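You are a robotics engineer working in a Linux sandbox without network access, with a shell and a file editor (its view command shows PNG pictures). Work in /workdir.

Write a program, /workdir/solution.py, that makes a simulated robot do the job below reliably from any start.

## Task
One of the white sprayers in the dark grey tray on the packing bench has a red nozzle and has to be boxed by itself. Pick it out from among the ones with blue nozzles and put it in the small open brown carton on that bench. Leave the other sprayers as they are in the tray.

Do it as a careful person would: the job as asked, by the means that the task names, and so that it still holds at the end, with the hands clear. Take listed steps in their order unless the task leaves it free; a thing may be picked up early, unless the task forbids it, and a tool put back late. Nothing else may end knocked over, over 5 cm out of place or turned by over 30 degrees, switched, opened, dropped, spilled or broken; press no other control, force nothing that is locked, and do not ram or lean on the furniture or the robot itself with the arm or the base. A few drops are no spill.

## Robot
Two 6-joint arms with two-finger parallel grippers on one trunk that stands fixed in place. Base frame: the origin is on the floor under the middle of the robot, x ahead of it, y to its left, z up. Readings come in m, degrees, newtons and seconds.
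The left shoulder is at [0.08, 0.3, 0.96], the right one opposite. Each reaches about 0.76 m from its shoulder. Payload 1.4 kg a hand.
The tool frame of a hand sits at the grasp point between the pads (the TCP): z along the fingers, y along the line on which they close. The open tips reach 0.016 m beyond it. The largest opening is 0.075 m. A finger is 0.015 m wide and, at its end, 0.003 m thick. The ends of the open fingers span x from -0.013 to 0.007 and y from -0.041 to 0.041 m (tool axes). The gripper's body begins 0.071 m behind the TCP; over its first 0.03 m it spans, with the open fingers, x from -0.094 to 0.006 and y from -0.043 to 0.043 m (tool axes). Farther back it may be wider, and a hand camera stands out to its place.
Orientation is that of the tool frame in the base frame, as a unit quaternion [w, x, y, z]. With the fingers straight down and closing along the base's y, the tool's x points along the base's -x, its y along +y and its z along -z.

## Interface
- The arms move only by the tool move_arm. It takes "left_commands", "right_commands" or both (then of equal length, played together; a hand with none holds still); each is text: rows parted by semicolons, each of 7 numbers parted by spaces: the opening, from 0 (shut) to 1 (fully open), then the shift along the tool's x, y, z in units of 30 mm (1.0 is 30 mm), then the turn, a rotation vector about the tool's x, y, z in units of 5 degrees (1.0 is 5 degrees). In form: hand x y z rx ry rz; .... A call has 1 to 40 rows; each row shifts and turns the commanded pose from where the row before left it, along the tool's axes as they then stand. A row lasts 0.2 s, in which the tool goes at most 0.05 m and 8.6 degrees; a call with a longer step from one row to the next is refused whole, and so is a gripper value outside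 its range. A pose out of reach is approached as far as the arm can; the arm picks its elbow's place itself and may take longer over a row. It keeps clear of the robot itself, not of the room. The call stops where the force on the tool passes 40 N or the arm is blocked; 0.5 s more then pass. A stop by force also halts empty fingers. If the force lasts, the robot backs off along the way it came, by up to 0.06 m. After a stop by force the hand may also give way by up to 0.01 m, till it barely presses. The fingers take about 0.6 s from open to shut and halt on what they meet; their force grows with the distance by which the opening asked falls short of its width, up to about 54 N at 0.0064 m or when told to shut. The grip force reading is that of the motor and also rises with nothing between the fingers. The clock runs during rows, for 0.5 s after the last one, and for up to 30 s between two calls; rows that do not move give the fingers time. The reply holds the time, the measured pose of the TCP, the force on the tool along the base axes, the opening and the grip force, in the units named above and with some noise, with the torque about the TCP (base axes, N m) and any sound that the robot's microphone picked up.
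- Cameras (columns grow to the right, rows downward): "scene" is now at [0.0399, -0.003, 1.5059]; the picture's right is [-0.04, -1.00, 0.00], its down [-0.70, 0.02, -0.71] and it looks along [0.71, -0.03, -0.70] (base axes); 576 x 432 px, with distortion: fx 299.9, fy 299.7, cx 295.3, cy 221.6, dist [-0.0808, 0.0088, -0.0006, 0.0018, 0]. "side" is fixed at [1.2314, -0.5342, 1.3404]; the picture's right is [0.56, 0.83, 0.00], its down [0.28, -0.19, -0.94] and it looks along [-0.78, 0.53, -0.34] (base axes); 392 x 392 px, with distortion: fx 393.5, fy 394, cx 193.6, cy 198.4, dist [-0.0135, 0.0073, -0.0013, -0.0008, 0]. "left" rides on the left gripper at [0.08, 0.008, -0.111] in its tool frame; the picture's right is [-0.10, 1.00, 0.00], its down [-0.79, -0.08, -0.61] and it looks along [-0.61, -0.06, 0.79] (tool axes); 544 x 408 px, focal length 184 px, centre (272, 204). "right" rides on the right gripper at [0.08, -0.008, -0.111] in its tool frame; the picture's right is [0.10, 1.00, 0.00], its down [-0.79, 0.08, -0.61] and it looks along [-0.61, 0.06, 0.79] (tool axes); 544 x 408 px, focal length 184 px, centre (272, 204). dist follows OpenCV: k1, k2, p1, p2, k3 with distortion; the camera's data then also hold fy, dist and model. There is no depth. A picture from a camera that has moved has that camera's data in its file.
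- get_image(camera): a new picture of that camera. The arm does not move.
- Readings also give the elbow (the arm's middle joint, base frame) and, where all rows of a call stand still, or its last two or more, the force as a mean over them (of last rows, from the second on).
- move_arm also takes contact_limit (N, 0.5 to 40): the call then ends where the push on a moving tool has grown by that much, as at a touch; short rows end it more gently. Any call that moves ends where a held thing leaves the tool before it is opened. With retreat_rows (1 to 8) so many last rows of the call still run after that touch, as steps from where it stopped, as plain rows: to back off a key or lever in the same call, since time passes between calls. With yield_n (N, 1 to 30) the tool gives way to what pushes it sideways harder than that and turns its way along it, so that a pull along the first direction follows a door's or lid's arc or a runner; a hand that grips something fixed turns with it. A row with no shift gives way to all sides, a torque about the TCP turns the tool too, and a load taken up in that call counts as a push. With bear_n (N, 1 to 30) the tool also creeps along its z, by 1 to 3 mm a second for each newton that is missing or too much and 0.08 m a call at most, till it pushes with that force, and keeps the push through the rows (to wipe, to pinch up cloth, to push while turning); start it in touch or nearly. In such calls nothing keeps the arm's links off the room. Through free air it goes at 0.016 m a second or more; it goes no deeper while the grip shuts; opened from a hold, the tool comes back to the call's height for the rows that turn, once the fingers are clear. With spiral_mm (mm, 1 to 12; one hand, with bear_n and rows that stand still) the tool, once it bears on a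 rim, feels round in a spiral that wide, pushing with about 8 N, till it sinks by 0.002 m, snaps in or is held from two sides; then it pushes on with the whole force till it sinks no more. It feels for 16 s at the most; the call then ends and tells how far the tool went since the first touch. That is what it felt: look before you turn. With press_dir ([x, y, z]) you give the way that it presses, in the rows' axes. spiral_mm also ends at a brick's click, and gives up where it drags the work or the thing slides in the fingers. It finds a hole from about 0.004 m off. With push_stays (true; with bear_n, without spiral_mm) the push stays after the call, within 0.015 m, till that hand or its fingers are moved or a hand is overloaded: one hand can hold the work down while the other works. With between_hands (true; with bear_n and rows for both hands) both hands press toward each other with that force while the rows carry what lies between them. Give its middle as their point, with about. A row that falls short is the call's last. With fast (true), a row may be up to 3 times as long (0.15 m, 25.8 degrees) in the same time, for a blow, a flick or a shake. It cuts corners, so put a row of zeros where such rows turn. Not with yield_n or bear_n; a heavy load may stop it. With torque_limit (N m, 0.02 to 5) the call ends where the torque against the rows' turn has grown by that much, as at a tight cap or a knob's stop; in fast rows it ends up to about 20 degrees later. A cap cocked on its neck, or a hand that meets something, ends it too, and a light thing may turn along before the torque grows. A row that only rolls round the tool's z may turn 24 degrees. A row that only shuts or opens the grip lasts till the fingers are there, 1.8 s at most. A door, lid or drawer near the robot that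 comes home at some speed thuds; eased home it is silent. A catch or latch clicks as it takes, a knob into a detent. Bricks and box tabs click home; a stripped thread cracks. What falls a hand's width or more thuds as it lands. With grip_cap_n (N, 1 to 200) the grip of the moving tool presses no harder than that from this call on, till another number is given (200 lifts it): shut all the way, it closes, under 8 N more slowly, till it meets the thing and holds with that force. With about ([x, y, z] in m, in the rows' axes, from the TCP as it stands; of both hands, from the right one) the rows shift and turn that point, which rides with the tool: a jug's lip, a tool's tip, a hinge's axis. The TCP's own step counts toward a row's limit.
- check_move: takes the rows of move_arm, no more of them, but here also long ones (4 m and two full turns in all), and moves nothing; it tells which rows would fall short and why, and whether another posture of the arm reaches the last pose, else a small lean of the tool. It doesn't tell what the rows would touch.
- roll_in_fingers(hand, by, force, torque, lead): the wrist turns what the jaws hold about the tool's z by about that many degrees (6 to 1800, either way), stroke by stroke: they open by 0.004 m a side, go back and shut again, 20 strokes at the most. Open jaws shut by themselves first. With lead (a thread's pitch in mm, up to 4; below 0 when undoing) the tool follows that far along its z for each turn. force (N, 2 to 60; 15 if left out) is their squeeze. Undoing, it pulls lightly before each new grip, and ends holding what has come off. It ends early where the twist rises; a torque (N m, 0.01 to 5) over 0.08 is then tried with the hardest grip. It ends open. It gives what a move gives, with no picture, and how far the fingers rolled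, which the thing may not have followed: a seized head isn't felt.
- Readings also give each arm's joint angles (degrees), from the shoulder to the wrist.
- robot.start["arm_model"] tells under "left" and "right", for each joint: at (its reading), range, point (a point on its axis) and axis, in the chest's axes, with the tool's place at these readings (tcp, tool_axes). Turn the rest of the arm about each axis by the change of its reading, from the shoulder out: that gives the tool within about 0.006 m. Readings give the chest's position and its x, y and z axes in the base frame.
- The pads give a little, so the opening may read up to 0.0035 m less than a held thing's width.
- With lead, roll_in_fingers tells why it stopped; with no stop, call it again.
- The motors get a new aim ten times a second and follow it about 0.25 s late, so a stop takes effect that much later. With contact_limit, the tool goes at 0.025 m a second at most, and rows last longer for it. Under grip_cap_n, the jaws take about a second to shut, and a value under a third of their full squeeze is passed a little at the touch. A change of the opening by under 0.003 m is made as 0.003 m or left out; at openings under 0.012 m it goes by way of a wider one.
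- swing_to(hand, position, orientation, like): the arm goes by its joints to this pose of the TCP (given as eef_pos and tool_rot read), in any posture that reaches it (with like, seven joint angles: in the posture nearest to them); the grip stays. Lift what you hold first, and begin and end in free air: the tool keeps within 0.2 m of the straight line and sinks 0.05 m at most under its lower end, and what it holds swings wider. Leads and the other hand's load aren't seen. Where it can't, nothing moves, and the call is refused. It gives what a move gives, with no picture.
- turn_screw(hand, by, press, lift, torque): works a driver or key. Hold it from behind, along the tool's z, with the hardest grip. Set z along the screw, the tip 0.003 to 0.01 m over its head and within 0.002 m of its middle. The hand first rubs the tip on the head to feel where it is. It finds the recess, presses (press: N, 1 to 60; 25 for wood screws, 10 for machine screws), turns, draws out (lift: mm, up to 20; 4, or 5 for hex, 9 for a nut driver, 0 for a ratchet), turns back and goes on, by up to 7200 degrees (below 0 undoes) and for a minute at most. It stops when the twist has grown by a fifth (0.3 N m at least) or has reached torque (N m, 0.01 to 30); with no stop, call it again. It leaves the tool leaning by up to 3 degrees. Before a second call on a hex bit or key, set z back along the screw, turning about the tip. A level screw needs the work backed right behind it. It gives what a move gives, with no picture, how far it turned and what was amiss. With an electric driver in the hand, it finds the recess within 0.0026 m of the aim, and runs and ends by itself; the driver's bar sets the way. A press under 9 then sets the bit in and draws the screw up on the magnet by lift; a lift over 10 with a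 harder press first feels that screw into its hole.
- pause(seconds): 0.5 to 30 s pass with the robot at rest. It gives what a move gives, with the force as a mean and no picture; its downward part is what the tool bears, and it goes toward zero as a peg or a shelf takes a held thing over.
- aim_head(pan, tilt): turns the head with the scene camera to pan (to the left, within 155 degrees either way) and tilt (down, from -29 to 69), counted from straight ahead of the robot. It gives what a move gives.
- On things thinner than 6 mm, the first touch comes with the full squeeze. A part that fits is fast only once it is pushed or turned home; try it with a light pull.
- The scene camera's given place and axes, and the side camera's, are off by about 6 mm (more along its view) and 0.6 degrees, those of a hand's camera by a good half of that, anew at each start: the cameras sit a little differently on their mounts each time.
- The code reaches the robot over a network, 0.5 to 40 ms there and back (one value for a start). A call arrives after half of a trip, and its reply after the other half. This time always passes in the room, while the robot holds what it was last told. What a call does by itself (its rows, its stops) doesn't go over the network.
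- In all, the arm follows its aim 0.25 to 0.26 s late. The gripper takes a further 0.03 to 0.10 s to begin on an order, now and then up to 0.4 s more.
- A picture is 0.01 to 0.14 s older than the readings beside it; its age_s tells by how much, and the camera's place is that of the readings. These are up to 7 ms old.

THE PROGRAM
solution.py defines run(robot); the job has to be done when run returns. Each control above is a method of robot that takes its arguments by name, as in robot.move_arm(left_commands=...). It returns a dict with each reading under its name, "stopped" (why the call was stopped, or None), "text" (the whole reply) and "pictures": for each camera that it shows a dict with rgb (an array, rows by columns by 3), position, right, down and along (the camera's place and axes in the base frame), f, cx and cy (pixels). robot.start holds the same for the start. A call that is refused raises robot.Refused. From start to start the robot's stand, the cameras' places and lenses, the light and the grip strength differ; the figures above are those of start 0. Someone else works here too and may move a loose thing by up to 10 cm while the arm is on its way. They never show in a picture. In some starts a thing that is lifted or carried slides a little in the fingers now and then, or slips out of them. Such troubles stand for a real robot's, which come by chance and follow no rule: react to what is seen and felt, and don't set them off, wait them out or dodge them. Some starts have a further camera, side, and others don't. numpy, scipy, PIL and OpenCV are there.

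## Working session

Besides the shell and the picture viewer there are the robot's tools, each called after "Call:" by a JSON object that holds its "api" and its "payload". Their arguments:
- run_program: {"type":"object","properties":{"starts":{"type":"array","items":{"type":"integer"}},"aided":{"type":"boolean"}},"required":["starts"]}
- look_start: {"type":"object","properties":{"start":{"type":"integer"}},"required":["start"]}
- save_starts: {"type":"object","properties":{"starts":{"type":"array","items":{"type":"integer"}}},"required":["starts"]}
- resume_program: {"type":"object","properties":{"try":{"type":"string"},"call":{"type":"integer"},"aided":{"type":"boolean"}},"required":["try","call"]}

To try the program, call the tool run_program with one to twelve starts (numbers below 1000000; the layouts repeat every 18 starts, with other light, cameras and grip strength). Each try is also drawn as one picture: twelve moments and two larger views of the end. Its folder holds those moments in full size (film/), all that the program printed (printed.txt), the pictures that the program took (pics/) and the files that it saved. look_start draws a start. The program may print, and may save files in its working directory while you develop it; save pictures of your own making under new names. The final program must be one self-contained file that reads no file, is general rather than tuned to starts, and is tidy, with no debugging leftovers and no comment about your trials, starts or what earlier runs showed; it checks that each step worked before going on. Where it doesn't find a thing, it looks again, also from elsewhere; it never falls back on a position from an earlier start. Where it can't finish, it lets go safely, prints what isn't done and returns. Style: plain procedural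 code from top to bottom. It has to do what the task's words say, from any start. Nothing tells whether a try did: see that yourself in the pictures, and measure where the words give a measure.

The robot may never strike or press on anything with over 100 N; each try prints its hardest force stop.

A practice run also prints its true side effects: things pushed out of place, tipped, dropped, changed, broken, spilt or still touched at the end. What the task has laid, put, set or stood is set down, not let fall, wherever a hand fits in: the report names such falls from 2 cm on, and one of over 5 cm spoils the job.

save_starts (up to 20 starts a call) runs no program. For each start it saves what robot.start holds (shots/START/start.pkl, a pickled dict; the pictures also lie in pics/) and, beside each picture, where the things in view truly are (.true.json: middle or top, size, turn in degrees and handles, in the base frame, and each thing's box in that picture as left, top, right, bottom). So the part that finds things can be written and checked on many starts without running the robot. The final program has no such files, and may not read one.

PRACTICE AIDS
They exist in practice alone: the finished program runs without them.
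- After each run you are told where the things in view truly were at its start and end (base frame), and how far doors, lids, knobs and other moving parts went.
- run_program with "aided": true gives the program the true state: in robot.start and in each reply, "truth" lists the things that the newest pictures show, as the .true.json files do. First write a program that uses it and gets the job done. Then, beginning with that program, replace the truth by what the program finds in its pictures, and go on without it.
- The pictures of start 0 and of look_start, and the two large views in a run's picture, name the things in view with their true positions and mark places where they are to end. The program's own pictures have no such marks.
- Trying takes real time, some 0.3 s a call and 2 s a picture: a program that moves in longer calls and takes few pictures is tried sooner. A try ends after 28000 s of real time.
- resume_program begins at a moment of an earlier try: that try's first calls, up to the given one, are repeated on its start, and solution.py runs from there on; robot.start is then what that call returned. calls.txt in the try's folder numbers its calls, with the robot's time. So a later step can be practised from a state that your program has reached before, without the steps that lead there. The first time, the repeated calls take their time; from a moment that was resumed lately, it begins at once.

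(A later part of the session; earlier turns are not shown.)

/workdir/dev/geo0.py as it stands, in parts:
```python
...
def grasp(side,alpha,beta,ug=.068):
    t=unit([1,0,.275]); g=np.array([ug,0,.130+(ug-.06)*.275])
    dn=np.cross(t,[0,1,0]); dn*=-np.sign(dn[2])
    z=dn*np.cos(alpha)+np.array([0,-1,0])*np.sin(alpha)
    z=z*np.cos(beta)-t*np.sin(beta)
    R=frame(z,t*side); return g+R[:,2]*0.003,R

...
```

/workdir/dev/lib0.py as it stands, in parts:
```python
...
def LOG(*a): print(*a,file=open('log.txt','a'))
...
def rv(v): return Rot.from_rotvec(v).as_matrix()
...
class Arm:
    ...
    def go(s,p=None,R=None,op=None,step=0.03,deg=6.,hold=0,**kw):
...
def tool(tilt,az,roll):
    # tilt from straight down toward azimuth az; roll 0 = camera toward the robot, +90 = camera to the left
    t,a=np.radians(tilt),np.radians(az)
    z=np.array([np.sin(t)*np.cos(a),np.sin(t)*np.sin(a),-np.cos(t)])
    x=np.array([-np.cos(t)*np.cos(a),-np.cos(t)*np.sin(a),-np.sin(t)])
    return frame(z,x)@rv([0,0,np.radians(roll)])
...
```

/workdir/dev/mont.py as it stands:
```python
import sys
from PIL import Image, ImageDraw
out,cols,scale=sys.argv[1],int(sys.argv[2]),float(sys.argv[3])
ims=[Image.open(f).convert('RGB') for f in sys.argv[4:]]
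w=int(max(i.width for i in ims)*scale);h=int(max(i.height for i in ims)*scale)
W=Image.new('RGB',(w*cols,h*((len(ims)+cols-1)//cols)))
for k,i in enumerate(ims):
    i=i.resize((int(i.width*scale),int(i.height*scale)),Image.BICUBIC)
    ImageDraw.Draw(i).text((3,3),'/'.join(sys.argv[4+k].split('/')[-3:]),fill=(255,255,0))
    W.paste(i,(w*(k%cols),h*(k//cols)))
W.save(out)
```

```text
truly, at the start (base frame, m): red tipped sprayer middle [0.521, 0.258, 0.954], turned -88.0 degrees; trigger sprayer middle [0.525, 0.371, 0.954], turned -92.0 degrees; sprayer trigger middle [0.524, 0.342, 0.921], turned to -0.0 degrees (shut 0.0, open 20.0); sprayer trigger middle [0.522, 0.229, 0.921], turned to -0.0 degrees (shut 0.0, open 20.0); trigger sprayer middle [0.525, 0.484, 0.954], turned -92.0 degrees; small carton near flap middle [0.454, -0.11, 0.974], turned to 158.0 degrees (shut -90.0, open 158.0); sprayer trigger middle [0.524, 0.455, 0.921], turned to -0.0 degrees (shut 0.0, open 20.0); grey lane tray middle [0.59, 0.33, 0.894], turned -90.0 degrees; trigger sprayer middle [0.589, 0.371, 0.954], turned -89.0 degrees; sprayer trigger middle [0.59, 0.342, 0.921], turned to -0.0 degrees (shut 0.0, open 20.0); sprayer trigger middle [0.59, 0.229, 0.921], turned to -0.0 degrees (shut 0.0, open 20.0); trigger sprayer middle [0.589, 0.258, 0.954], turned -89.0 degrees; trigger sprayer middle [0.589, 0.484, 0.954], turned -89.0 degrees; small carton right flap middle [0.61, -0.301, 0.969], turned to 158.0 degrees (shut -90.0, open 158.0); sprayer trigger middle [0.59, 0.455, 0.921], turned to -0.0 degrees (shut 0.0, open 20.0); trigger sprayer middle [0.658, 0.371, 0.954], turned -91.0 degrees
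truly, at the end (base frame, m): red tipped sprayer middle [0.592, -0.088, 0.956], turned -101.0 degrees; small open carton top [0.61, -0.11, 0.886], turned -90.0 degrees; small carton near flap middle [0.454, -0.11, 0.974], turned to 158.0 degrees (shut -90.0, open 158.0); trigger sprayer middle [0.525, 0.371, 0.954], turned -92.0 degrees; sprayer trigger middle [0.524, 0.342, 0.921], turned to -0.0 degrees (shut 0.0, open 20.0); small carton right flap middle [0.61, -0.301, 0.969], turned to 158.0 degrees (shut -90.0, open 158.0); sprayer trigger middle [0.59, 0.229, 0.921], turned to -0.0 degrees (shut 0.0, open 20.0); trigger sprayer middle [0.589, 0.258, 0.954], turned -89.0 degrees; small carton left flap middle [0.61, 0.081, 0.969], turned to 158.0 degrees (shut -90.0, open 158.0); sprayer trigger middle [0.586, -0.116, 0.923], turned to -0.0 degrees (shut 0.0, open 20.0); trigger sprayer middle [0.589, 0.371, 0.954], turned -89.0 degrees; sprayer trigger middle [0.59, 0.342, 0.921], turned to -0.0 degrees (shut 0.0, open 20.0); small open carton middle [0.61, -0.11, 0.955], turned -90.0 degrees; trigger sprayer middle [0.525, 0.484, 0.954], turned -92.0 degrees; grey lane tray middle [0.59, 0.33, 0.894], turned -90.0 degrees; sprayer trigger middle [0.657, 0.229, 0.921], turned to -0.0 degrees (shut 0.0, open 20.0)
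truly, parts that move: sprayer trigger turns from 0 (shut) to 20 (open) degrees: -0 at the start, -0 to -0 on the way, -0 at the end; sprayer trigger turns from 0 (shut) to 20 (open) degrees: -0 at the start, -0 to -0 on the way, -0 at the end; small carton near flap turns from -90 (shut) to 158 (open) degrees: 158 at the start, 158 to 158 on the way, 158 at the end; sprayer trigger turns from 0 (shut) to 20 (open) degrees: -0 at the start, -0 to -0 on the way, -0 at the end; sprayer trigger turns from 0 (shut) to 20 (open) degrees: -0 at the start, -0 to -0 on the way, -0 at the end; sprayer trigger turns from 0 (shut) to 20 (open) degrees: -0 at the start, -0 to -0 on the way, -0 at the end; small carton right flap turns from -90 (shut) to 158 (open) degrees: 158 at the start, 158 to 158 on the way, 158 at the end; sprayer trigger turns from 0 (shut) to 20 (open) degrees: -0 at the start, -0 to -0 on the way, -0 at the end

start 8: the program ran to its end; ended at 33 s after 40 calls; force stops 0; side effects: none; picture: runs/004_start8/film.png
truly, at the start (base frame, m): red tipped sprayer middle [0.571, 0.208, 0.954], turned -88.0 degrees; small carton near flap middle [0.504, -0.16, 0.974], turned to 158.0 degrees (shut -90.0, open 158.0); trigger sprayer middle [0.575, 0.321, 0.954], turned -92.0 degrees; sprayer trigger middle [0.574, 0.292, 0.921], turned to -0.0 degrees (shut 0.0, open 20.0); trigger sprayer middle [0.575, 0.434, 0.954], turned -92.0 degrees; sprayer trigger middle [0.574, 0.405, 0.921], turned to -0.0 degrees (shut 0.0, open 20.0); sprayer trigger middle [0.572, 0.179, 0.921], turned to -0.0 degrees (shut 0.0, open 20.0); grey lane tray middle [0.64, 0.28, 0.894], turned -90.0 degrees; sprayer trigger middle [0.64, 0.292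, 0.921], turned to -0.0 degrees (shut 0.0, open 20.0); trigger sprayer middle [0.639, 0.321, 0.954], turned -89.0 degrees; trigger sprayer middle [0.639, 0.434, 0.954], turned -89.0 degrees; sprayer trigger middle [0.64, 0.405, 0.921], turned to -0.0 degrees (shut 0.0, open 20.0); sprayer trigger middle [0.64, 0.179, 0.921], turned to -0.0 degrees (shut 0.0, open 20.0); trigger sprayer middle [0.639, 0.208, 0.954], turned -89.0 degrees; small carton right flap middle [0.66, -0.351, 0.969], turned to 158.0 degrees (shut -90.0, open 158.0); small open carton middle [0.66, -0.16, 0.955], turned -90.0 degrees
truly, at the end (base frame, m): red tipped sprayer middle [0.581, -0.104, 0.956], turned -67.0 degrees; small carton near flap middle [0.504, -0.16, 0.974], turned to 158.0 degrees (shut -90.0, open 158.0); sprayer trigger middle [0.592, -0.13, 0.923], turned to -0.0 degrees (shut 0.0, open 20.0); trigger sprayer middle [0.575, 0.321, 0.954], turned -92.0 degrees; sprayer trigger middle [0.574, 0.292, 0.921], turned to -0.0 degrees (shut 0.0, open 20.0); small carton right flap middle [0.66, -0.351, 0.969], turned to 158.0 degrees (shut -90.0, open 158.0); sprayer trigger middle [0.64, 0.179, 0.921], turned to -0.0 degrees (shut 0.0, open 20.0); trigger sprayer middle [0.575, 0.434, 0.954], turned -92.0 degrees; trigger sprayer middle [0.639, 0.208, 0.954], turned -89.0 degrees; sprayer trigger middle [0.64, 0.292, 0.921], turned to -0.0 degrees (shut 0.0, open 20.0); sprayer trigger middle [0.574, 0.405, 0.921], turned to -0.0 degrees (shut 0.0, open 20.0); small open carton middle [0.66, -0.16, 0.955], turned -90.0 degrees; trigger sprayer middle [0.639, 0.321, 0.954], turned -89.0 degrees; small carton left flap middle [0.66, 0.031, 0.969], turned to 158.0 degrees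 (shut -90.0, open 158.0); grey lane tray middle [0.64, 0.28, 0.894], turned -90.0 degrees; trigger sprayer middle [0.639, 0.434, 0.954], turned -89.0 degrees
truly, parts that move: small carton near flap turns from -90 (shut) to 158 (open) degrees: 158 at the start, 158 to 158 on the way, 158 at the end; sprayer trigger turns from 0 (shut) to 20 (open) degrees: -0 at the start, -0 to -0 on the way, -0 at the end; sprayer trigger turns from 0 (shut) to 20 (open) degrees: -0 at the start, -0 to -0 on the way, -0 at the end; sprayer trigger turns from 0 (shut) to 20 (open) degrees: -0 at the start, -0 to -0 on the way, -0 at the end; sprayer trigger turns from 0 (shut) to 20 (open) degrees: -0 at the start, -0 to -0 on the way, -0 at the end; sprayer trigger turns from 0 (shut) to 20 (open) degrees: -0 at the start, -0 to -0 on the way, -0 at the end; sprayer trigger turns from 0 (shut) to 20 (open) degrees: -0 at the start, -0 to -0 on the way, -0 at the end; small carton right flap turns from -90 (shut) to 158 (open) degrees: 158 at the start, 158 to 158 on the way, 158 at the end

start 9: the program ran to its end; ended at 33 s after 40 calls; force stops 0; side effects: none; picture: runs/004_start9/film.png
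truly, at the start (base frame, m): red tipped sprayer middle [0.571, 0.258, 0.954], turned -88.0 degrees; small open carton top [0.66, -0.11, 0.886], turned -90.0 degrees; trigger sprayer middle [0.575, 0.371, 0.954], turned -92.0 degrees; sprayer trigger middle [0.574, 0.342, 0.921], turned to -0.0 degrees (shut 0.0, open 20.0); sprayer trigger middle [0.572, 0.229, 0.921], turned to -0.0 degrees (shut 0.0, open 20.0); small carton near flap middle [0.504, -0.11, 0.974], turned to 158.0 degrees (shut -90.0, open 158.0); trigger sprayer middle [0.575, 0.484, 0.954], turned -92.0 degrees; sprayer trigger middle [0.574, 0.455, 0.921], turned to -0.0 degrees (shut 0.0, open 20.0); trigger sprayer middle [0.639, 0.371, 0.954], turned -89.0 degrees; grey lane tray middle [0.64, 0.33, 0.894], turned -90.0 degrees; sprayer trigger middle [0.64, 0.342, 0.921], turned to -0.0 degrees (shut 0.0, open 20.0); sprayer trigger middle [0.64, 0.229, 0.921], turned to -0.0 degrees (shut 0.0, open 20.0); trigger sprayer middle [0.639, 0.258, 0.954], turned -89.0 degrees; trigger sprayer middle [0.639, 0.484, 0.954], turned -89.0 degrees; small carton right flap middle [0.66, -0.301, 0.969], turned to 158.0 degrees (shut -90.0, open 158.0); sprayer trigger middle [0.64, 0.455, 0.921], turned to -0.0 degrees (shut 0.0, open 20.0)
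truly, at the end (base frame, m): red tipped sprayer middle [0.635, -0.098, 0.956], turned -90.0 degrees; small open carton top [0.66, -0.11, 0.886], turned -90.0 degrees; small carton near flap middle [0.504, -0.11, 0.974], turned to 158.0 degrees (shut -90.0, open 158.0); trigger sprayer middle [0.575, 0.371, 0.954], turned -92.0 degrees; sprayer trigger middle [0.574, 0.342, 0.921], turned to -0.0 degrees (shut 0.0, open 20.0); small carton right flap middle [0.66, -0.301, 0.969], turned to 158.0 degrees (shut -90.0, open 158.0); sprayer trigger middle [0.635, -0.126, 0.923], turned to -0.0 degrees (shut 0.0, open 20.0); sprayer trigger middle [0.64, 0.229, 0.921], turned to -0.0 degrees (shut 0.0, open 20.0); trigger sprayer middle [0.639, 0.258, 0.954], turned -89.0 degrees; small carton left flap middle [0.66, 0.081, 0.969], turned to 158.0 degrees (shut -90.0, open 158.0); trigger sprayer middle [0.639, 0.371, 0.954], turned -89.0 degrees; sprayer trigger middle [0.64, 0.342, 0.921], turned to -0.0 degrees (shut 0.0, open 20.0); trigger sprayer middle [0.575, 0.484, 0.954], turned -92.0 degrees; small open carton middle [0.66, -0.11, 0.955], turned -90.0 degrees; sprayer trigger middle [0.574, 0.455, 0.921], turned to -0.0 degrees (shut 0.0, open 20.0); grey lane tray middle [0.64, 0.33, 0.894], turned -90.0 degrees
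truly, parts that move: sprayer trigger turns from 0 (shut) to 20 (open) degrees: -0 at the start, -0 to -0 on the way, -0 at the end; sprayer trigger turns from 0 (shut) to 20 (open) degrees: -0 at the start, -0 to -0 on the way, -0 at the end; small carton near flap turns from -90 (shut) to 158 (open) degrees: 158 at the start, 158 to 158 on the way, 158 at the end; sprayer trigger turns from 0 (shut) to 20 (open) degrees: -0 at the start, -0 to -0 on the way, -0 at the end; sprayer trigger turns from 0 (shut) to 20 (open) degrees: -0 at the start, -0 to -0 on the way, -0 at the end; sprayer trigger turns from 0 (shut) to 20 (open) degrees: -0 at the start, -0 to -0 on the way, -0 at the end; small carton right flap turns from -90 (shut) to 158 (open) degrees: 158 at the start, 158 to 158 on the way, 158 at the end; sprayer trigger turns from 0 (shut) to 20 (open) degrees: -0 at the start, -0 to -0 on the way, -0 at the end

start 10: the program ran to its end; ended at 31 s after 40 calls; force stops 0; side effects: none; picture: runs/004_start10/film.png
truly, at the start (base frame, m): red tipped sprayer middle [0.521, 0.258, 0.954], turned -88.0 degrees; trigger sprayer middle [0.525, 0.371, 0.954], turned -92.0 degrees; sprayer trigger middle [0.524, 0.342, 0.921], turned to -0.0 degrees (shut 0.0, open 20.0); sprayer trigger middle [0.522, 0.229, 0.921], turned to -0.0 degrees (shut 0.0, open 20.0); trigger sprayer middle [0.525, 0.484, 0.954], turned -92.0 degrees; small carton near flap middle [0.454, -0.11, 0.974], turned to 158.0 degrees (shut -90.0, open 158.0); sprayer trigger middle [0.524, 0.455, 0.921], turned to -0.0 degrees (shut 0.0, open 20.0); trigger sprayer middle [0.589, 0.371, 0.954], turned -89.0 degrees; grey lane tray middle [0.59, 0.33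, 0.894], turned -90.0 degrees; sprayer trigger middle [0.59, 0.342, 0.921], turned to -0.0 degrees (shut 0.0, open 20.0); sprayer trigger middle [0.59, 0.229, 0.921], turned to -0.0 degrees (shut 0.0, open 20.0); trigger sprayer middle [0.589, 0.258, 0.954], turned -89.0 degrees; small carton right flap middle [0.61, -0.301, 0.969], turned to 158.0 degrees (shut -90.0, open 158.0); trigger sprayer middle [0.589, 0.484, 0.954], turned -89.0 degrees; sprayer trigger middle [0.59, 0.455, 0.921], turned to -0.0 degrees (shut 0.0, open 20.0); trigger sprayer middle [0.658, 0.371, 0.954], turned -91.0 degrees
truly, at the end (base frame, m): red tipped sprayer middle [0.528, 0.258, 0.954], turned -93.0 degrees; small open carton top [0.61, -0.11, 0.886], turned -90.0 degrees; small carton near flap middle [0.454, -0.11, 0.974], turned to 158.0 degrees (shut -90.0, open 158.0); sprayer trigger middle [0.527, 0.23, 0.921], turned to -0.0 degrees (shut 0.0, open 20.0); small carton right flap middle [0.61, -0.301, 0.969], turned to 158.0 degrees (shut -90.0, open 158.0); trigger sprayer middle [0.525, 0.371, 0.954], turned -92.0 degrees; sprayer trigger middle [0.524, 0.342, 0.921], turned to -0.0 degrees (shut 0.0, open 20.0); sprayer trigger middle [0.59, 0.229, 0.921], turned to -0.0 degrees (shut 0.0, open 20.0); small carton left flap middle [0.61, 0.081, 0.969], turned to 158.0 degrees (shut -90.0, open 158.0); trigger sprayer middle [0.589, 0.258, 0.954], turned -89.0 degrees; small open carton middle [0.61, -0.11, 0.955], turned -90.0 degrees; trigger sprayer middle [0.589, 0.371, 0.954], turned -89.0 degrees; sprayer trigger middle [0.59, 0.342, 0.921], turned to -0.0 degrees (shut 0.0, open 20.0); trigger sprayer middle [0.525, 0.484, 0.954], turned -92.0 degrees; grey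 lane tray middle [0.59, 0.33, 0.894], turned -90.0 degrees; sprayer trigger middle [0.524, 0.455, 0.921], turned to -0.0 degrees (shut 0.0, open 20.0)
truly, parts that move: sprayer trigger turns from 0 (shut) to 20 (open) degrees: -0 at the start, -0 to -0 on the way, -0 at the end; sprayer trigger turns from 0 (shut) to 20 (open) degrees: -0 at the start, -0 to -0 on the way, -0 at the end; small carton near flap turns from -90 (shut) to 158 (open) degrees: 158 at the start, 158 to 158 on the way, 158 at the end; sprayer trigger turns from 0 (shut) to 20 (open) degrees: -0 at the start, -0 to -0 on the way, -0 at the end; sprayer trigger turns from 0 (shut) to 20 (open) degrees: -0 at the start, -0 to -0 on the way, -0 at the end; sprayer trigger turns from 0 (shut) to 20 (open) degrees: -0 at the start, -0 to -0 on the way, -0 at the end; small carton right flap turns from -90 (shut) to 158 (open) degrees: 158 at the start, 158 to 158 on the way, 158 at the end; sprayer trigger turns from 0 (shut) to 20 (open) degrees: -0 at the start, -0 to -0 on the way, -0 at the end

start 11: the program ran to its end; ended at 33 s after 40 calls; force stops 0; side effects: none; picture: runs/004_start11/film.png
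truly, at the start (base frame, m): red tipped sprayer middle [0.571, 0.208, 0.954], turned -88.0 degrees; small carton near flap middle [0.504, -0.16, 0.974], turned to 158.0 degrees (shut -90.0, open 158.0); sprayer trigger middle [0.574, 0.292, 0.921], turned to -0.0 degrees (shut 0.0, open 20.0); trigger sprayer middle [0.575, 0.321, 0.954], turned -92.0 degrees; trigger sprayer middle [0.575, 0.434, 0.954], turned -92.0 degrees; sprayer trigger middle [0.574, 0.405, 0.921], turned to -0.0 degrees (shut 0.0, open 20.0); sprayer trigger middle [0.572, 0.179, 0.921], turned to -0.0 degrees (shut 0.0, open 20.0); grey lane tray middle [0.64, 0.28, 0.894], turned -90.0 degrees; sprayer trigger middle [0.64, 0.292, 0.921], turned to -0.0 degrees (shut 0.0, open 20.0); trigger sprayer middle [0.639, 0.321, 0.954], turned -89.0 degrees; trigger sprayer middle [0.639, 0.434, 0.954], turned -89.0 degrees; sprayer trigger middle [0.64, 0.405, 0.921], turned to -0.0 degrees (shut 0.0, open 20.0); sprayer trigger middle [0.64, 0.179, 0.921], turned to -0.0 degrees (shut 0.0, open 20.0); small carton right flap middle [0.66, -0.351, 0.969], turned to 158.0 degrees (shut -90.0, open 158.0); trigger sprayer middle [0.639, 0.208, 0.954], turned -89.0 degrees; small open carton middle [0.66, -0.16, 0.955], turned -90.0 degrees
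truly, at the end (base frame, m): red tipped sprayer middle [0.585, -0.099, 0.956], turned -77.0 degrees; small carton near flap middle [0.504, -0.16, 0.974], turned to 158.0 degrees (shut -90.0, open 158.0); sprayer trigger middle [0.592, -0.127, 0.923], turned to -0.0 degrees (shut 0.0, open 20.0); trigger sprayer middle [0.575, 0.321, 0.954], turned -92.0 degrees; sprayer trigger middle [0.574, 0.292, 0.921], turned to -0.0 degrees (shut 0.0, open 20.0); small carton right flap middle [0.66, -0.351, 0.969], turned to 158.0 degrees (shut -90.0, open 158.0); sprayer trigger middle [0.64, 0.179, 0.921], turned to -0.0 degrees (shut 0.0, open 20.0); trigger sprayer middle [0.575, 0.434, 0.954], turned -92.0 degrees; small open carton middle [0.66, -0.16, 0.955], turned -90.0 degrees; trigger sprayer middle [0.639, 0.208, 0.954], turned -89.0 degrees; sprayer trigger middle [0.574, 0.405, 0.921], turned to -0.0 degrees (shut 0.0, open 20.0); sprayer trigger middle [0.64, 0.292, 0.921], turned to -0.0 degrees (shut 0.0, open 20.0); trigger sprayer middle [0.639, 0.321, 0.954], turned -89.0 degrees; small carton left flap middle [0.66, 0.031, 0.969], turned to 158.0 degrees (shut -90.0, open 158.0); grey lane tray middle [0.64, 0.28, 0.894], turned -90.0 degrees; trigger sprayer middle [0.639, 0.434, 0.954], turned -89.0 degrees
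truly, parts that move: small carton near flap turns from -90 (shut) to 158 (open) degrees: 158 at the start, 158 to 158 on the way, 158 at the end; sprayer trigger turns from 0 (shut) to 20 (open) degrees: -0 at the start, -0 to -0 on the way, -0 at the end; sprayer trigger turns from 0 (shut) to 20 (open) degrees: -0 at the start, -0 to -0 on the way, -0 at the end; sprayer trigger turns from 0 (shut) to 20 (open) degrees: -0 at the start, -0 to -0 on the way, -0 at the end; sprayer trigger turns from 0 (shut) to 20 (open) degrees: -0 at the start, -0 to -0 on the way, -0 at the end; sprayer trigger turns from 0 (shut) to 20 (open) degrees: -0 at the start, -0 to -0 on the way, -0 at the end; sprayer trigger turns from 0 (shut) to 20 (open) degrees: -0 at the start, -0 to -0 on the way, -0 at the end; small carton right flap turns from -90 (shut) to 158 (open) degrees: 158 at the start, 158 to 158 on the way, 158 at the end

start 12: the program ran to its end; ended at 33 s after 40 calls; force stops 0; side effects: none; picture: runs/004_start12/film.png
truly, at the start (base frame, m): red tipped sprayer middle [0.521, 0.258, 0.954], turned -88.0 degrees; small open carton top [0.61, -0.11, 0.886], turned -90.0 degrees; trigger sprayer middle [0.525, 0.371, 0.954], turned -92.0 degrees; sprayer trigger middle [0.522, 0.229, 0.921], turned to -0.0 degrees (shut 0.0, open 20.0); trigger sprayer middle [0.525, 0.484, 0.954], turned -92.0 degrees; small carton near flap middle [0.454, -0.11, 0.974], turned to 158.0 degrees (shut -90.0, open 158.0); sprayer trigger middle [0.524, 0.455, 0.921], turned to -0.0 degrees (shut 0.0, open 20.0); trigger sprayer middle [0.589, 0.371, 0.954], turned -89.0 degrees; grey lane tray middle [0.59, 0.33, 0.894], turned -90.0 degrees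; sprayer trigger middle [0.59, 0.342, 0.921], turned to -0.0 degrees (shut 0.0, open 20.0); sprayer trigger middle [0.59, 0.229, 0.921], turned to -0.0 degrees (shut 0.0, open 20.0); trigger sprayer middle [0.589, 0.258, 0.954], turned -89.0 degrees; trigger sprayer middle [0.589, 0.484, 0.954], turned -89.0 degrees; small carton right flap middle [0.61, -0.301, 0.969], turned to 158.0 degrees (shut -90.0, open 158.0); sprayer trigger middle [0.59, 0.455, 0.921], turned to -0.0 degrees (shut 0.0, open 20.0); trigger sprayer middle [0.658, 0.371, 0.954], turned -91.0 degrees
truly, at the end (base frame, m): red tipped sprayer middle [0.589, -0.089, 0.956], turned -99.0 degrees; small open carton top [0.61, -0.11, 0.886], turned -90.0 degrees; small carton near flap middle [0.454, -0.11, 0.974], turned to 158.0 degrees (shut -90.0, open 158.0); trigger sprayer middle [0.525, 0.371, 0.954], turned -92.0 degrees; small carton right flap middle [0.61, -0.301, 0.969], turned to 158.0 degrees (shut -90.0, open 158.0); sprayer trigger middle [0.59, 0.229, 0.921], turned to -0.0 degrees (shut 0.0, open 20.0); sprayer trigger middle [0.585, -0.117, 0.923], turned to -0.0 degrees (shut 0.0, open 20.0); trigger sprayer middle [0.589, 0.258, 0.954], turned -89.0 degrees; small carton left flap middle [0.61, 0.081, 0.969], turned to 158.0 degrees (shut -90.0, open 158.0); trigger sprayer middle [0.589, 0.371, 0.954], turned -89.0 degrees; sprayer trigger middle [0.59, 0.342, 0.921], turned to -0.0 degrees (shut 0.0, open 20.0); small open carton middle [0.61, -0.11, 0.955], turned -90.0 degrees; trigger sprayer middle [0.525, 0.484, 0.954], turned -92.0 degrees; grey lane tray middle [0.59, 0.33, 0.894], turned -90.0 degrees; sprayer trigger middle [0.657, 0.229, 0.921], turned to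 -0.0 degrees (shut 0.0, open 20.0); sprayer trigger middle [0.524, 0.455, 0.921], turned to -0.0 degrees (shut 0.0, open 20.0)
truly, parts that move: sprayer trigger turns from 0 (shut) to 20 (open) degrees: -0 at the start, -0 to -0 on the way, -0 at the end; small carton near flap turns from -90 (shut) to 158 (open) degrees: 158 at the start, 158 to 158 on the way, 158 at the end; sprayer trigger turns from 0 (shut) to 20 (open) degrees: -0 at the start, -0 to -0 on the way, -0 at the end; sprayer trigger turns from 0 (shut) to 20 (open) degrees: -0 at the start, -0 to -0 on the way, -0 at the end; sprayer trigger turns from 0 (shut) to 20 (open) degrees: -0 at the start, -0 to -0 on the way, -0 at the end; small carton right flap turns from -90 (shut) to 158 (open) degrees: 158 at the start, 158 to 158 on the way, 158 at the end; sprayer trigger turns from 0 (shut) to 20 (open) degrees: -0 at the start, -0 to -0 on the way, -0 at the end; sprayer trigger turns from 0 (shut) to 20 (open) degrees: -0 at the start, -0 to -0 on the way, -0 at the end
```

```bash
cd /workdir/runs; for s in 5 10; do echo == $s; grep -E '^##' 004_start$s/log.txt | sed -n '4,9p' | cut -c1-70; grep -E '^go' 004_start$s/log.txt | sed -n '7,10p' | sed 's/ q \[[^]]*\]//' | cut -c1-160; done; for s in 1 2 3 4 6 7 8 9 11 12; do echo == $s $(grep -E '^## (shut|high|over|down)' 004_start$s/log.txt | sed 's/\] \[0\.[45].*//; s/##//; s/\[0\.[56][^]]*\]//'); done; grep -h plan 004_start{1,2,3}/log.txt; cd ..; python3 dev/mont.py v/a.png 4 0.8 $(ls runs/004_start5/pics/*left.png | sed -n '2p;4,6p') $(ls runs/004_start10/pics/*left.png | sed -n '2p;4,6p')
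```

```text
== 5
## pre [0.571, 0.208, 0.954] -88.0 0 [0.884, 1.024] [0.528, -0.16, 1.0
## at [0.571, 0.208, 0.954] -88.0 0 [0.884, 1.024] [0.528, -0.16, 1.03
## shut [0.576, 0.208, 0.954] -91.0 0 [0.884, 1.024] [0.528, -0.16, 1.
## lift [0.576, 0.208, 0.954] -91.0 0 [0.884, 1.024] [0.528, -0.16, 1.
## high [0.576, 0.208, 0.954] -91.0 0 [0.884, 1.024] [0.528, -0.16, 1.
## over [0.576, 0.208, 0.954] -91.0 0 [0.884, 1.024] [0.528, -0.16, 1.
go [0.5711 0.2748 1.0149] err [-0.0044 -0.0006 -0.001 ] [ 0.   0.4 -0.2] F [-3.9, -0.3, 0.7] w 0.0529 0.1 stop None t 11.2 []
go [0.5711 0.2748 1.0149] err [-0.0024 -0.     -0.0005] [ 0.   0.2 -0. ] F [-3.5, -0.7, 0.3] w 0.0 32.3 stop None t 15.0 []
go [0.5661 0.2748 1.0749] err [ 0.0006 -0.     -0.0092] [-0.2  0.9  0.1] F [-0.3, -0.9, -1.9] w 0.0 31.8 stop None t 16.5 []
go [0.5411 0.2748 1.2049] err [-0.0006 -0.0004 -0.0022] [-0.2  0.5  0.3] F [-2.9, -2.2, -3.8] w 0.0 31.6 stop None t 18.8 []
== 10
## pre [0.521, 0.258, 0.954] -88.0 0 [0.884, 1.024] [0.478, -0.11, 1.0
## at [0.521, 0.258, 0.954] -88.0 0 [0.884, 1.024] [0.478, -0.11, 1.03
## shut [0.528, 0.258, 0.954] -93.0 0 [0.884, 1.024] [0.478, -0.11, 1.
## lift [0.528, 0.258, 0.954] -93.0 0 [0.884, 1.024] [0.478, -0.11, 1.
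## high [0.528, 0.258, 0.954] -93.0 0 [0.884, 1.024] [0.478, -0.11, 1.
## over [0.528, 0.258, 0.954] -93.0 0 [0.884, 1.024] [0.478, -0.11, 1.
go [0.5211 0.3248 1.0149] err [-0.0044 -0.0005 -0.001 ] [-0.1  0.3 -0.2] F [-3.4, -1.1, -0.1] w 0.0531 0.0 stop None t 10.9 []
go [0.5211 0.3248 1.0149] err [-0.0025 -0.0001  0.0009] [-0.   0.1 -0.2] F [-2.7, -0.2, 1.1] w 0.0 0.0 stop None t 14.0 []
go [0.5161 0.3248 1.0749] err [ 0.0007  0.0003 -0.008 ] [-0.2  0.8 -0.1] F [-0.1, -0.5, -2.2] w 0.0 0.0 stop None t 15.5 []
go [0.4911 0.3248 1.2049] err [-0.0007 -0.0015  0.0004] [ 0.  -0.1 -0. ] F [-6.0, -3.5, -6.2] w 0.0 0.0 stop None t 17.6 []
== 1 shut -87.0 1 [0.883, 1.025 high [0.492, 0.255, 1.143] -87.0 1 [1.073, 1.214 over -114.0 15 [1.04, 1.205 down -98.0 16 [0.883, 1.069
== 2 shut -85.0 1 [0.881, 1.025 high -85.0 1 [1.071, 1.215 over -110.0 36 [1.049, 1.189 down -110.0 38 [0.881, 1.099
== 3 shut -87.0 3 [0.887, 1.034 high -87.0 3 [1.078, 1.223 over -112.0 18 [1.05, 1.213 down -99.0 18 [0.884, 1.075
== 4 shut -82.0 9 [0.886, 1.033 high [0.493, 0.254, 1.148] -82.0 9 [1.075, 1.221 over -109.0 10 [1.054, 1.224 down -92.0 16 [0.888, 1.072
== 6 shut -87.0 1 [0.886, 1.027 high -86.0 2 [1.077, 1.219 over -110.0 19 [1.054, 1.215 down -97.0 19 [0.89, 1.084
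== 7 shut -87.0 1 [0.882, 1.025 high [0.49, 0.255, 1.136] -87.0 1 [1.066, 1.207 over -114.0 16 [1.042, 1.205 down -99.0 16 [0.883, 1.07
== 8 shut -88.0 0 [0.884, 1.025 high -88.0 1 [1.063, 1.204 over -113.0 36 [1.057, 1.189 down -112.0 39 [0.881, 1.102
== 9 shut -75.0 16 [0.887, 1.044 high -75.0 16 [1.077, 1.232 over -101.0 14 [1.047, 1.227 down -87.0 13 [0.891, 1.071
== 11 shut -86.0 4 [0.888, 1.031 high -88.0 2 [1.074, 1.217 over -113.0 32 [1.064, 1.205 down -110.0 35 [0.887, 1.105
== 12 shut -88.0 0 [0.883, 1.024 high [0.492, 0.257, 1.145] -88.0 0 [1.075, 1.215 over -114.0 16 [1.048, 1.213 down -98.0 16 [0.883, 1.069
plan [ 0.5873 -0.0954] [82. 15.  0.] [ 0.594  -0.0625] [ 67.  -8. -15.] [0.0613 0.0421 0.037  0.1433]
plan [ 0.6451 -0.123 ] [ 56.  34. -18.] [ 0.6665 -0.0931] [ 68.  -1. -37.] [0.0426 0.0352 0.033  0.1588]
plan [ 0.6487 -0.0851] [77. 19. -9.] [ 0.628  -0.0841] [ 71.  -6. -22.] [0.053  0.0328 0.0293 0.1431]
```

View /workdir/v/a.png

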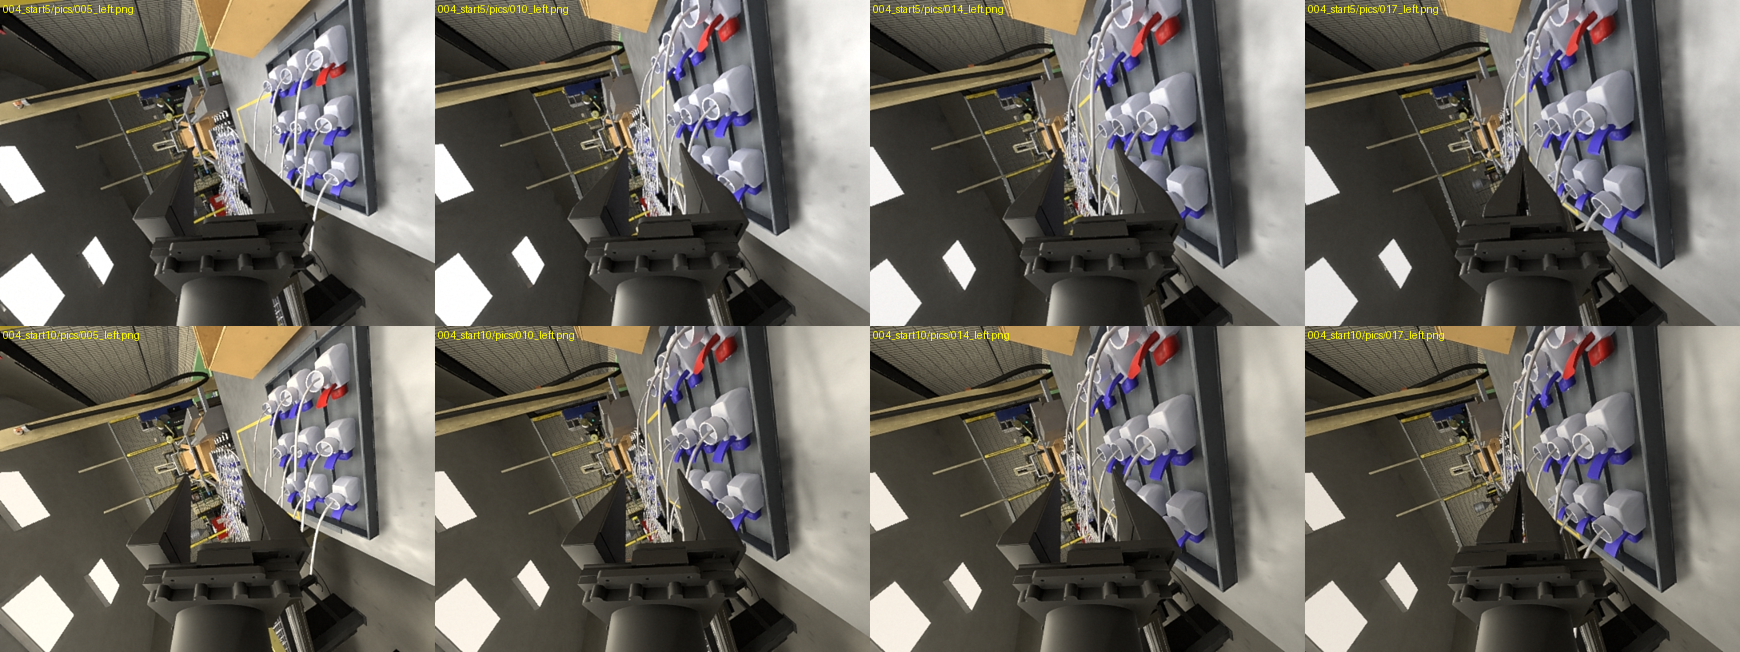

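```bash
cd /workdir/dev
cat > e4.py <<'EOF'
def run(robot):
    log=[]; T={}
    def upd(r):
        for t in r['truth']: T[t['name']]=t
    def shot(tag,*cams):
        for c in cams:
            r=robot.get_image(camera=c); log.append((tag,c,r,L.rep)); upd(r)
        t=T['red tipped sprayer']; LOG('##',tag,t['centre'],t['yaw'],t['tilt'],t['foot_top_z'],L.rep['left_gripper_width'],L.rep['left_finger_force'])
    upd(robot.start)
    L=Arm(robot,'left')
    g,G=grasp(-1,np.radians(70),np.radians(30))
    def target():
        t=T['red tipped sprayer']; S=rv([0,0,np.radians(t['yaw']+180)]); o=np.r_[t['centre'][:2],.884]
        return o+S@g,S@G
    L.go([0.30,0.3,1.0]); L.go([0.33,0.3,1.12],tool(45,0,0))
    p,R=target()
    L.go(p-R[:,2]*.09+[0,-.08,.11],R,op=.6); shot('look','left')
    for d in (8,12,16,20,25,30,4,36):
        p,R=target(); p=p+R[:,2]*d/1000
        L.go(p-R[:,2]*.06,R,op=.6)
        L.go(p,R,step=.015,hold=1); shot(f'at{d}','left')
        L.go(op=0,hold=3,grip_cap_n=25); shot(f'shut{d}','left')
        L.go(p+[0,0,.03],step=.015,hold=3); shot(f'lift{d}','left')
        L.go(p+[0,0,-.002],step=.01); L.go(op=.6,hold=2); L.go(p-R[:,2]*.06,step=.015); shot('free','left')
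    pickle.dump(log,open('log.pkl','wb'))
EOF
cat lib0.py geo0.py e4.py > ../solution.py
```

```text
(no output)
```

Call:
{"api": "run_program", "payload": {"starts": [10], "aided": true}}

```text
start 10: the program ran to its end; ended at 98 s after 92 calls; force stops 0; side effects: none; picture: runs/005_start10/film.png
truly, at the start (base frame, m): red tipped sprayer middle [0.521, 0.258, 0.954], turned -88.0 degrees; trigger sprayer middle [0.525, 0.371, 0.954], turned -92.0 degrees; sprayer trigger middle [0.524, 0.342, 0.921], turned to -0.0 degrees (shut 0.0, open 20.0); sprayer trigger middle [0.522, 0.229, 0.921], turned to -0.0 degrees (shut 0.0, open 20.0); trigger sprayer middle [0.525, 0.484, 0.954], turned -92.0 degrees; small carton near flap middle [0.454, -0.11, 0.974], turned to 158.0 degrees (shut -90.0, open 158.0); sprayer trigger middle [0.524, 0.455, 0.921], turned to -0.0 degrees (shut 0.0, open 20.0); trigger sprayer middle [0.589, 0.371, 0.954], turned -89.0 degrees; grey lane tray middle [0.59, 0.33, 0.894], turned -90.0 degrees; sprayer trigger middle [0.59, 0.342, 0.921], turned to -0.0 degrees (shut 0.0, open 20.0); sprayer trigger middle [0.59, 0.229, 0.921], turned to -0.0 degrees (shut 0.0, open 20.0); trigger sprayer middle [0.589, 0.258, 0.954], turned -89.0 degrees; small carton right flap middle [0.61, -0.301, 0.969], turned to 158.0 degrees (shut -90.0, open 158.0); trigger sprayer middle [0.589, 0.484, 0.954], turned -89.0 degrees; sprayer trigger middle [0.59, 0.455, 0.921], turned to -0.0 degrees (shut 0.0, open 20.0); trigger sprayer middle [0.658, 0.371, 0.954], turned -91.0 degrees
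truly, at the end (base frame, m): red tipped sprayer middle [0.554, 0.227, 0.954], turned -126.0 degrees; sprayer trigger middle [0.587, 0.352, 0.921], turned to -0.0 degrees (shut 0.0, open 20.0); trigger sprayer middle [0.577, 0.378, 0.954], turned -69.0 degrees; sprayer trigger middle [0.526, 0.345, 0.921], turned to -0.0 degrees (shut 0.0, open 20.0); trigger sprayer middle [0.525, 0.373, 0.954], turned -88.0 degrees; sprayer trigger middle [0.605, 0.224, 0.921], turned to -0.0 degrees (shut 0.0, open 20.0); sprayer trigger middle [0.657, 0.341, 0.921], turned to -0.0 degrees (shut 0.0, open 20.0); grey lane tray middle [0.589, 0.328, 0.894], turned -90.0 degrees; trigger sprayer middle [0.657, 0.369, 0.954], turned -91.0 degrees; sprayer trigger middle [0.537, 0.204, 0.921], turned to -0.0 degrees (shut 0.0, open 20.0); sprayer trigger middle [0.657, 0.228, 0.921], turned to -0.0 degrees (shut 0.0, open 20.0); trigger sprayer middle [0.613, 0.251, 0.954], turned -108.0 degrees; trigger sprayer middle [0.588, 0.482, 0.954], turned -89.0 degrees; trigger sprayer middle [0.524, 0.482, 0.954], turned -92.0 degrees; trigger sprayer middle [0.657, 0.256, 0.954], turned -91.0 degrees; sprayer trigger middle [0.589, 0.454, 0.921], turned to -0.0 degrees (shut 0.0, open 20.0)
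truly, parts that move: sprayer trigger turns from 0 (shut) to 20 (open) degrees: -0 at the start, -0 to -0 on the way, -0 at the end; sprayer trigger turns from 0 (shut) to 20 (open) degrees: -0 at the start, -0 to -0 on the way, -0 at the end; small carton near flap turns from -90 (shut) to 158 (open) degrees: 158 at the start, 158 to 158 on the way, 158 at the end; sprayer trigger turns from 0 (shut) to 20 (open) degrees: -0 at the start, -0 to -0 on the way, -0 at the end; sprayer trigger turns from 0 (shut) to 20 (open) degrees: -0 at the start, -0 to -0 on the way, -0 at the end; sprayer trigger turns from 0 (shut) to 20 (open) degrees: -0 at the start, -0 to -0 on the way, -0 at the end; small carton right flap turns from -90 (shut) to 158 (open) degrees: 158 at the start, 158 to 158 on the way, 158 at the end; sprayer trigger turns from 0 (shut) to 20 (open) degrees: -0 at the start, -0 to -0 on the way, -0 at the end
```

```bash
cd /workdir/runs; grep '^##' 005_start10/log.txt
```

```text
## look [0.521, 0.258, 0.954] -88.0 0 [0.884, 1.024] 0.045 0.1
## at8 [0.521, 0.258, 0.954] -88.0 0 [0.884, 1.024] 0.045 0.0
## shut8 [0.522, 0.252, 0.961] -82.0 10 [0.888, 1.035] 0.0033 26.1
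## lift8 [0.524, 0.252, 0.983] -82.0 11 [0.91, 1.057] 0.0033 26.3
## free [0.531, 0.258, 0.954] -99.0 0 [0.884, 1.024] 0.045 0.1
## at12 [0.531, 0.258, 0.954] -99.0 0 [0.884, 1.024] 0.045 0.1
## shut12 [0.532, 0.252, 0.963] -96.0 7 [0.89, 1.036] 0.0033 25.9
## lift12 [0.532, 0.252, 0.979] -96.0 8 [0.906, 1.053] 0.0033 25.9
## free [0.538, 0.252, 0.954] -108.0 0 [0.884, 1.024] 0.045 0.1
## at16 [0.538, 0.252, 0.954] -108.0 0 [0.884, 1.024] 0.045 0.0
## shut16 [0.539, 0.245, 0.961] -105.0 6 [0.89, 1.032] 0.003 26.3
## lift16 [0.539, 0.245, 0.981] -105.0 7 [0.909, 1.054] 0.003 26.4
## free [0.543, 0.245, 0.954] -112.0 0 [0.884, 1.024] 0.0447 0.1
## at20 [0.543, 0.245, 0.954] -112.0 0 [0.884, 1.024] 0.0447 0.0
## shut20 [0.543, 0.239, 0.961] -110.0 4 [0.89, 1.032] 0.0024 26.6
## lift20 [0.542, 0.239, 0.983] -110.0 5 [0.91, 1.056] 0.0024 26.4
## free [0.547, 0.239, 0.954] -116.0 0 [0.884, 1.024] 0.0453 0.0
## at25 [0.547, 0.239, 0.954] -116.0 0 [0.884, 1.024] 0.0453 0.1
## shut25 [0.547, 0.233, 0.96] -115.0 5 [0.886, 1.033] 0.0033 26.0
## lift25 [0.545, 0.233, 0.98] -115.0 5 [0.907, 1.052] 0.0033 25.7
## free [0.548, 0.235, 0.954] -119.0 0 [0.884, 1.024] 0.0453 0.0
## at30 [0.548, 0.235, 0.954] -119.0 0 [0.884, 1.024] 0.0453 0.1
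## shut30 [0.547, 0.23, 0.961] -117.0 5 [0.888, 1.033] 0.0012 26.2
## lift30 [0.546, 0.229, 0.983] -117.0 6 [0.912, 1.055] 0.0012 26.1
## free [0.55, 0.23, 0.954] -123.0 0 [0.884, 1.024] 0.045 0.1
## at4 [0.55, 0.23, 0.954] -123.0 0 [0.884, 1.024] 0.045 0.1
## shut4 [0.551, 0.229, 0.955] -122.0 2 [0.885, 1.026] 0.0033 26.2
## lift4 [0.549, 0.228, 0.989] -122.0 1 [0.918, 1.059] 0.0033 25.9
## free [0.55, 0.23, 0.954] -123.0 0 [0.884, 1.024] 0.045 0.2
## at36 [0.55, 0.23, 0.954] -123.0 0 [0.884, 1.024] 0.045 0.0
## shut36 [0.549, 0.225, 0.96] -118.0 9 [0.886, 1.035] 0.0003 38.3
## lift36 [0.548, 0.224, 0.988] -118.0 9 [0.915, 1.062] 0.0003 37.7
## free [0.554, 0.227, 0.954] -126.0 0 [0.884, 1.024] 0.0447 0.0
```

```bash
cd /workdir/dev
cat > vis.py <<'EOF'
def camera(pic):
    return dict(rgb=pic['rgb'], c=np.array(pic['position'], float),
                R=Rot.from_matrix(np.column_stack([pic['right'], pic['down'], pic['along']])).as_matrix(),
                K=np.array([[pic['f'], 0, pic['cx'] - .5], [0, pic.get('fy', pic['f']), pic['cy'] - .5], [0, 0, 1]]),
                dist=np.array(pic.get('dist', np.zeros(5)), float))
def pixels(v, P):
    d = (P - v['c']) @ v['R']
    z = np.maximum(d[..., 2], .01)
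    x, y = d[..., 0] / z, d[..., 1] / z
    k1, k2, p1, p2, k3 = v['dist']
    r = np.minimum(x * x + y * y, 3)
    s = 1 + r * (k1 + r * (k2 + r * k3))
    x, y = x * s + 2 * p1 * x * y + p2 * (r + 2 * x * x), y * s + p1 * (r + 2 * y * y) + 2 * p2 * x * y
    return np.stack([v['K'][0, 0] * x + v['K'][0, 2], v['K'][1, 1] * y + v['K'][1, 2]], -1)
def rays(v, uv):
    xy = cv2.undistortPoints(np.asarray(uv, float).reshape(-1, 1, 2), v['K'], v['dist'])[:, 0]
    d = np.c_[xy, np.ones(len(xy))] @ v['R'].T
    return d / np.linalg.norm(d, axis=1, keepdims=True)
def edges(v, hand):
    g = cv2.cvtColor(v['rgb'], cv2.COLOR_RGB2GRAY)
    L = cv2.createLineSegmentDetector().detect(g)[0][:, 0].astype(float)
    n = np.hypot(*(L[:, 2:] - L[:, :2]).T); m = (L[:, 2:] + L[:, :2]) / 2
    ok = n > 14
    if hand: ok &= ~((m[:, 1] > 175) & (np.abs(m[:, 0] - 283) < 145))
    L, n = L[ok], n[ok]
    N = np.cross(rays(v, L[:, :2]), rays(v, L[:, 2:]))
    return N / np.linalg.norm(N, axis=1, keepdims=True), np.minimum(n, 80)
def level(v, hand, yaw=0., sig=4.):
    N, w = edges(v, hand)
    A = rv([0, 0, yaw])
    def fit(x):
        return np.abs(N @ rv(x).T @ A).min(1)
    g = np.radians(np.arange(-8, 8.1, 1.0)) * (1 if hand else .2)
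    X = np.stack(np.meshgrid(g, g, g), -1).reshape(-1, 3)
    D = np.abs(np.einsum('nj,kij,ia->kna', N, Rot.from_rotvec(X).as_matrix(), A, optimize=True)).min(2)
    sc = (np.exp(-(D / .018) ** 2) @ w) / w.sum()
    x = X[np.argmax(sc - .01 * (X ** 2).sum(1) / np.radians(sig) ** 2)]
    for s in (.015, .008, .008):
        k = np.sqrt(w / 30) / (1 + (fit(x) / s) ** 2) / .01
        x = least_squares(lambda x: np.r_[k * fit(x), x / np.radians(sig)], x).x
    return x, np.exp(-(fit(x) / .012) ** 2) @ w / w.sum(), len(N)
EOF
cat > t.py <<'EOF'
exec(open('lib0.py').read()); exec(open('vis.py').read())
for s in range(1,13):
    log=pickle.load(open(f'../runs/004_start{s}/log.pkl','rb'))
    o=[]
    for tag,c,r,m in log:
        if c=='left' and tag in('look','look2','pre','at','over','back') or c=='scene' and tag=='start':
            t=time.time(); v=camera(r['pictures'][c]); x,q,n=level(v,c!='scene',sig=4 if c!='scene' else .6)
            o.append('%s %s %.2f'%(tag[:2],' '.join('%.1f'%a for a in np.degrees(x)),q))
    print(s,'|'.join(o))
print(time.time()-t,n)
EOF
python3 t.py
```

```text
1 st -0.2 -0.1 -0.3 0.51|lo 0.3 0.3 -1.1 0.55|lo 0.0 0.4 -1.2 0.54|pr -0.0 0.3 -1.2 0.45|at 0.1 0.4 -0.9 0.45|ov 1.6 0.5 -0.9 0.73|ba 2.2 1.0 -1.4 0.67
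2 st 0.0 -0.4 0.2 0.48|lo -0.7 2.9 0.6 0.54|lo -1.2 3.0 0.3 0.49|pr -1.3 2.9 0.4 0.46|at -1.1 3.3 0.6 0.44|ov 1.0 3.2 0.2 0.70|ba 2.3 2.7 0.3 0.79
3 st 0.7 -0.1 -0.6 0.54|lo -2.1 -1.1 -1.0 0.52|lo -2.2 -1.1 -1.0 0.50|pr -2.2 -0.9 -0.9 0.48|at -2.2 -1.0 -0.8 0.48|ov -0.8 0.1 -1.9 0.74|ba -1.8 0.3 -1.1 0.72
4 st 0.2 -0.0 -0.1 0.50|lo -0.8 -1.8 0.6 0.49|lo -0.9 -1.6 0.4 0.43|pr -0.7 -1.1 0.6 0.41|at -0.7 -1.1 0.8 0.43|ov -0.8 -0.9 0.4 0.72|ba -1.1 -1.2 0.6 0.63
5 st -0.1 -0.3 0.2 0.51|lo -1.4 -2.1 0.1 0.49|lo -1.4 -1.9 -0.1 0.48|pr -1.2 -2.0 -0.0 0.44|at -1.3 -1.7 0.2 0.48|ov -1.0 -1.2 -1.1 0.69|ba -2.0 -0.9 -0.3 0.77
6 st -0.4 0.1 -0.4 0.54|lo 1.9 -2.1 0.6 0.52|lo 1.8 -1.9 0.4 0.48|pr 1.8 -1.9 0.6 0.44|at 1.8 -2.0 0.6 0.45|ov 0.6 -2.2 0.9 0.78|ba 0.8 -2.0 0.5 0.70
7 st -0.1 -0.0 0.1 0.54|lo 0.9 1.2 -0.1 0.50|lo 0.4 1.5 0.1 0.50|pr 0.4 1.6 -0.1 0.44|at 0.6 1.7 0.1 0.46|ov 1.9 1.4 0.7 0.75|ba 3.0 1.0 -0.3 0.69
8 st -0.0 -0.7 0.2 0.51|lo 1.9 -1.2 -0.6 0.54|lo 1.7 -1.1 -0.9 0.50|pr 1.7 -1.2 -0.8 0.50|at 1.8 -1.1 -0.6 0.50|ov 2.2 -1.7 0.4 0.65|ba 2.5 -1.7 -0.8 0.78
9 st 0.1 0.4 -0.0 0.52|lo -5.9 2.2 1.9 0.50|lo -6.2 2.2 1.7 0.48|pr -6.2 2.2 1.8 0.44|at -6.1 2.6 2.1 0.41|ov -4.0 5.0 -0.7 0.62|ba -4.7 3.4 1.8 0.65
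10 st -0.8 0.2 -0.4 0.55|lo -0.0 -3.0 1.1 0.53|lo 0.1 -2.7 1.1 0.53|pr 0.2 -2.6 1.1 0.45|at 0.2 -2.3 1.4 0.46|ov -1.3 -2.1 0.9 0.77|ba -2.0 -2.3 1.3 0.70
11 st -0.2 0.2 0.5 0.57|lo 1.1 -3.1 -0.1 0.51|lo 1.1 -3.0 -0.4 0.49|pr 1.2 -2.8 -0.2 0.41|at 1.1 -2.9 -0.1 0.47|ov 0.2 -3.1 0.2 0.63|ba 0.0 -2.8 -0.2 0.75
12 st 0.2 0.7 0.1 0.49|lo 1.4 -1.0 0.6 0.55|lo 1.2 -0.9 0.5 0.49|pr 1.3 -0.7 0.6 0.43|at 1.3 -0.6 0.9 0.44|ov 1.1 -1.3 1.1 0.74|ba 2.0 -1.3 0.4 0.68
0.03599214553833008 344
```

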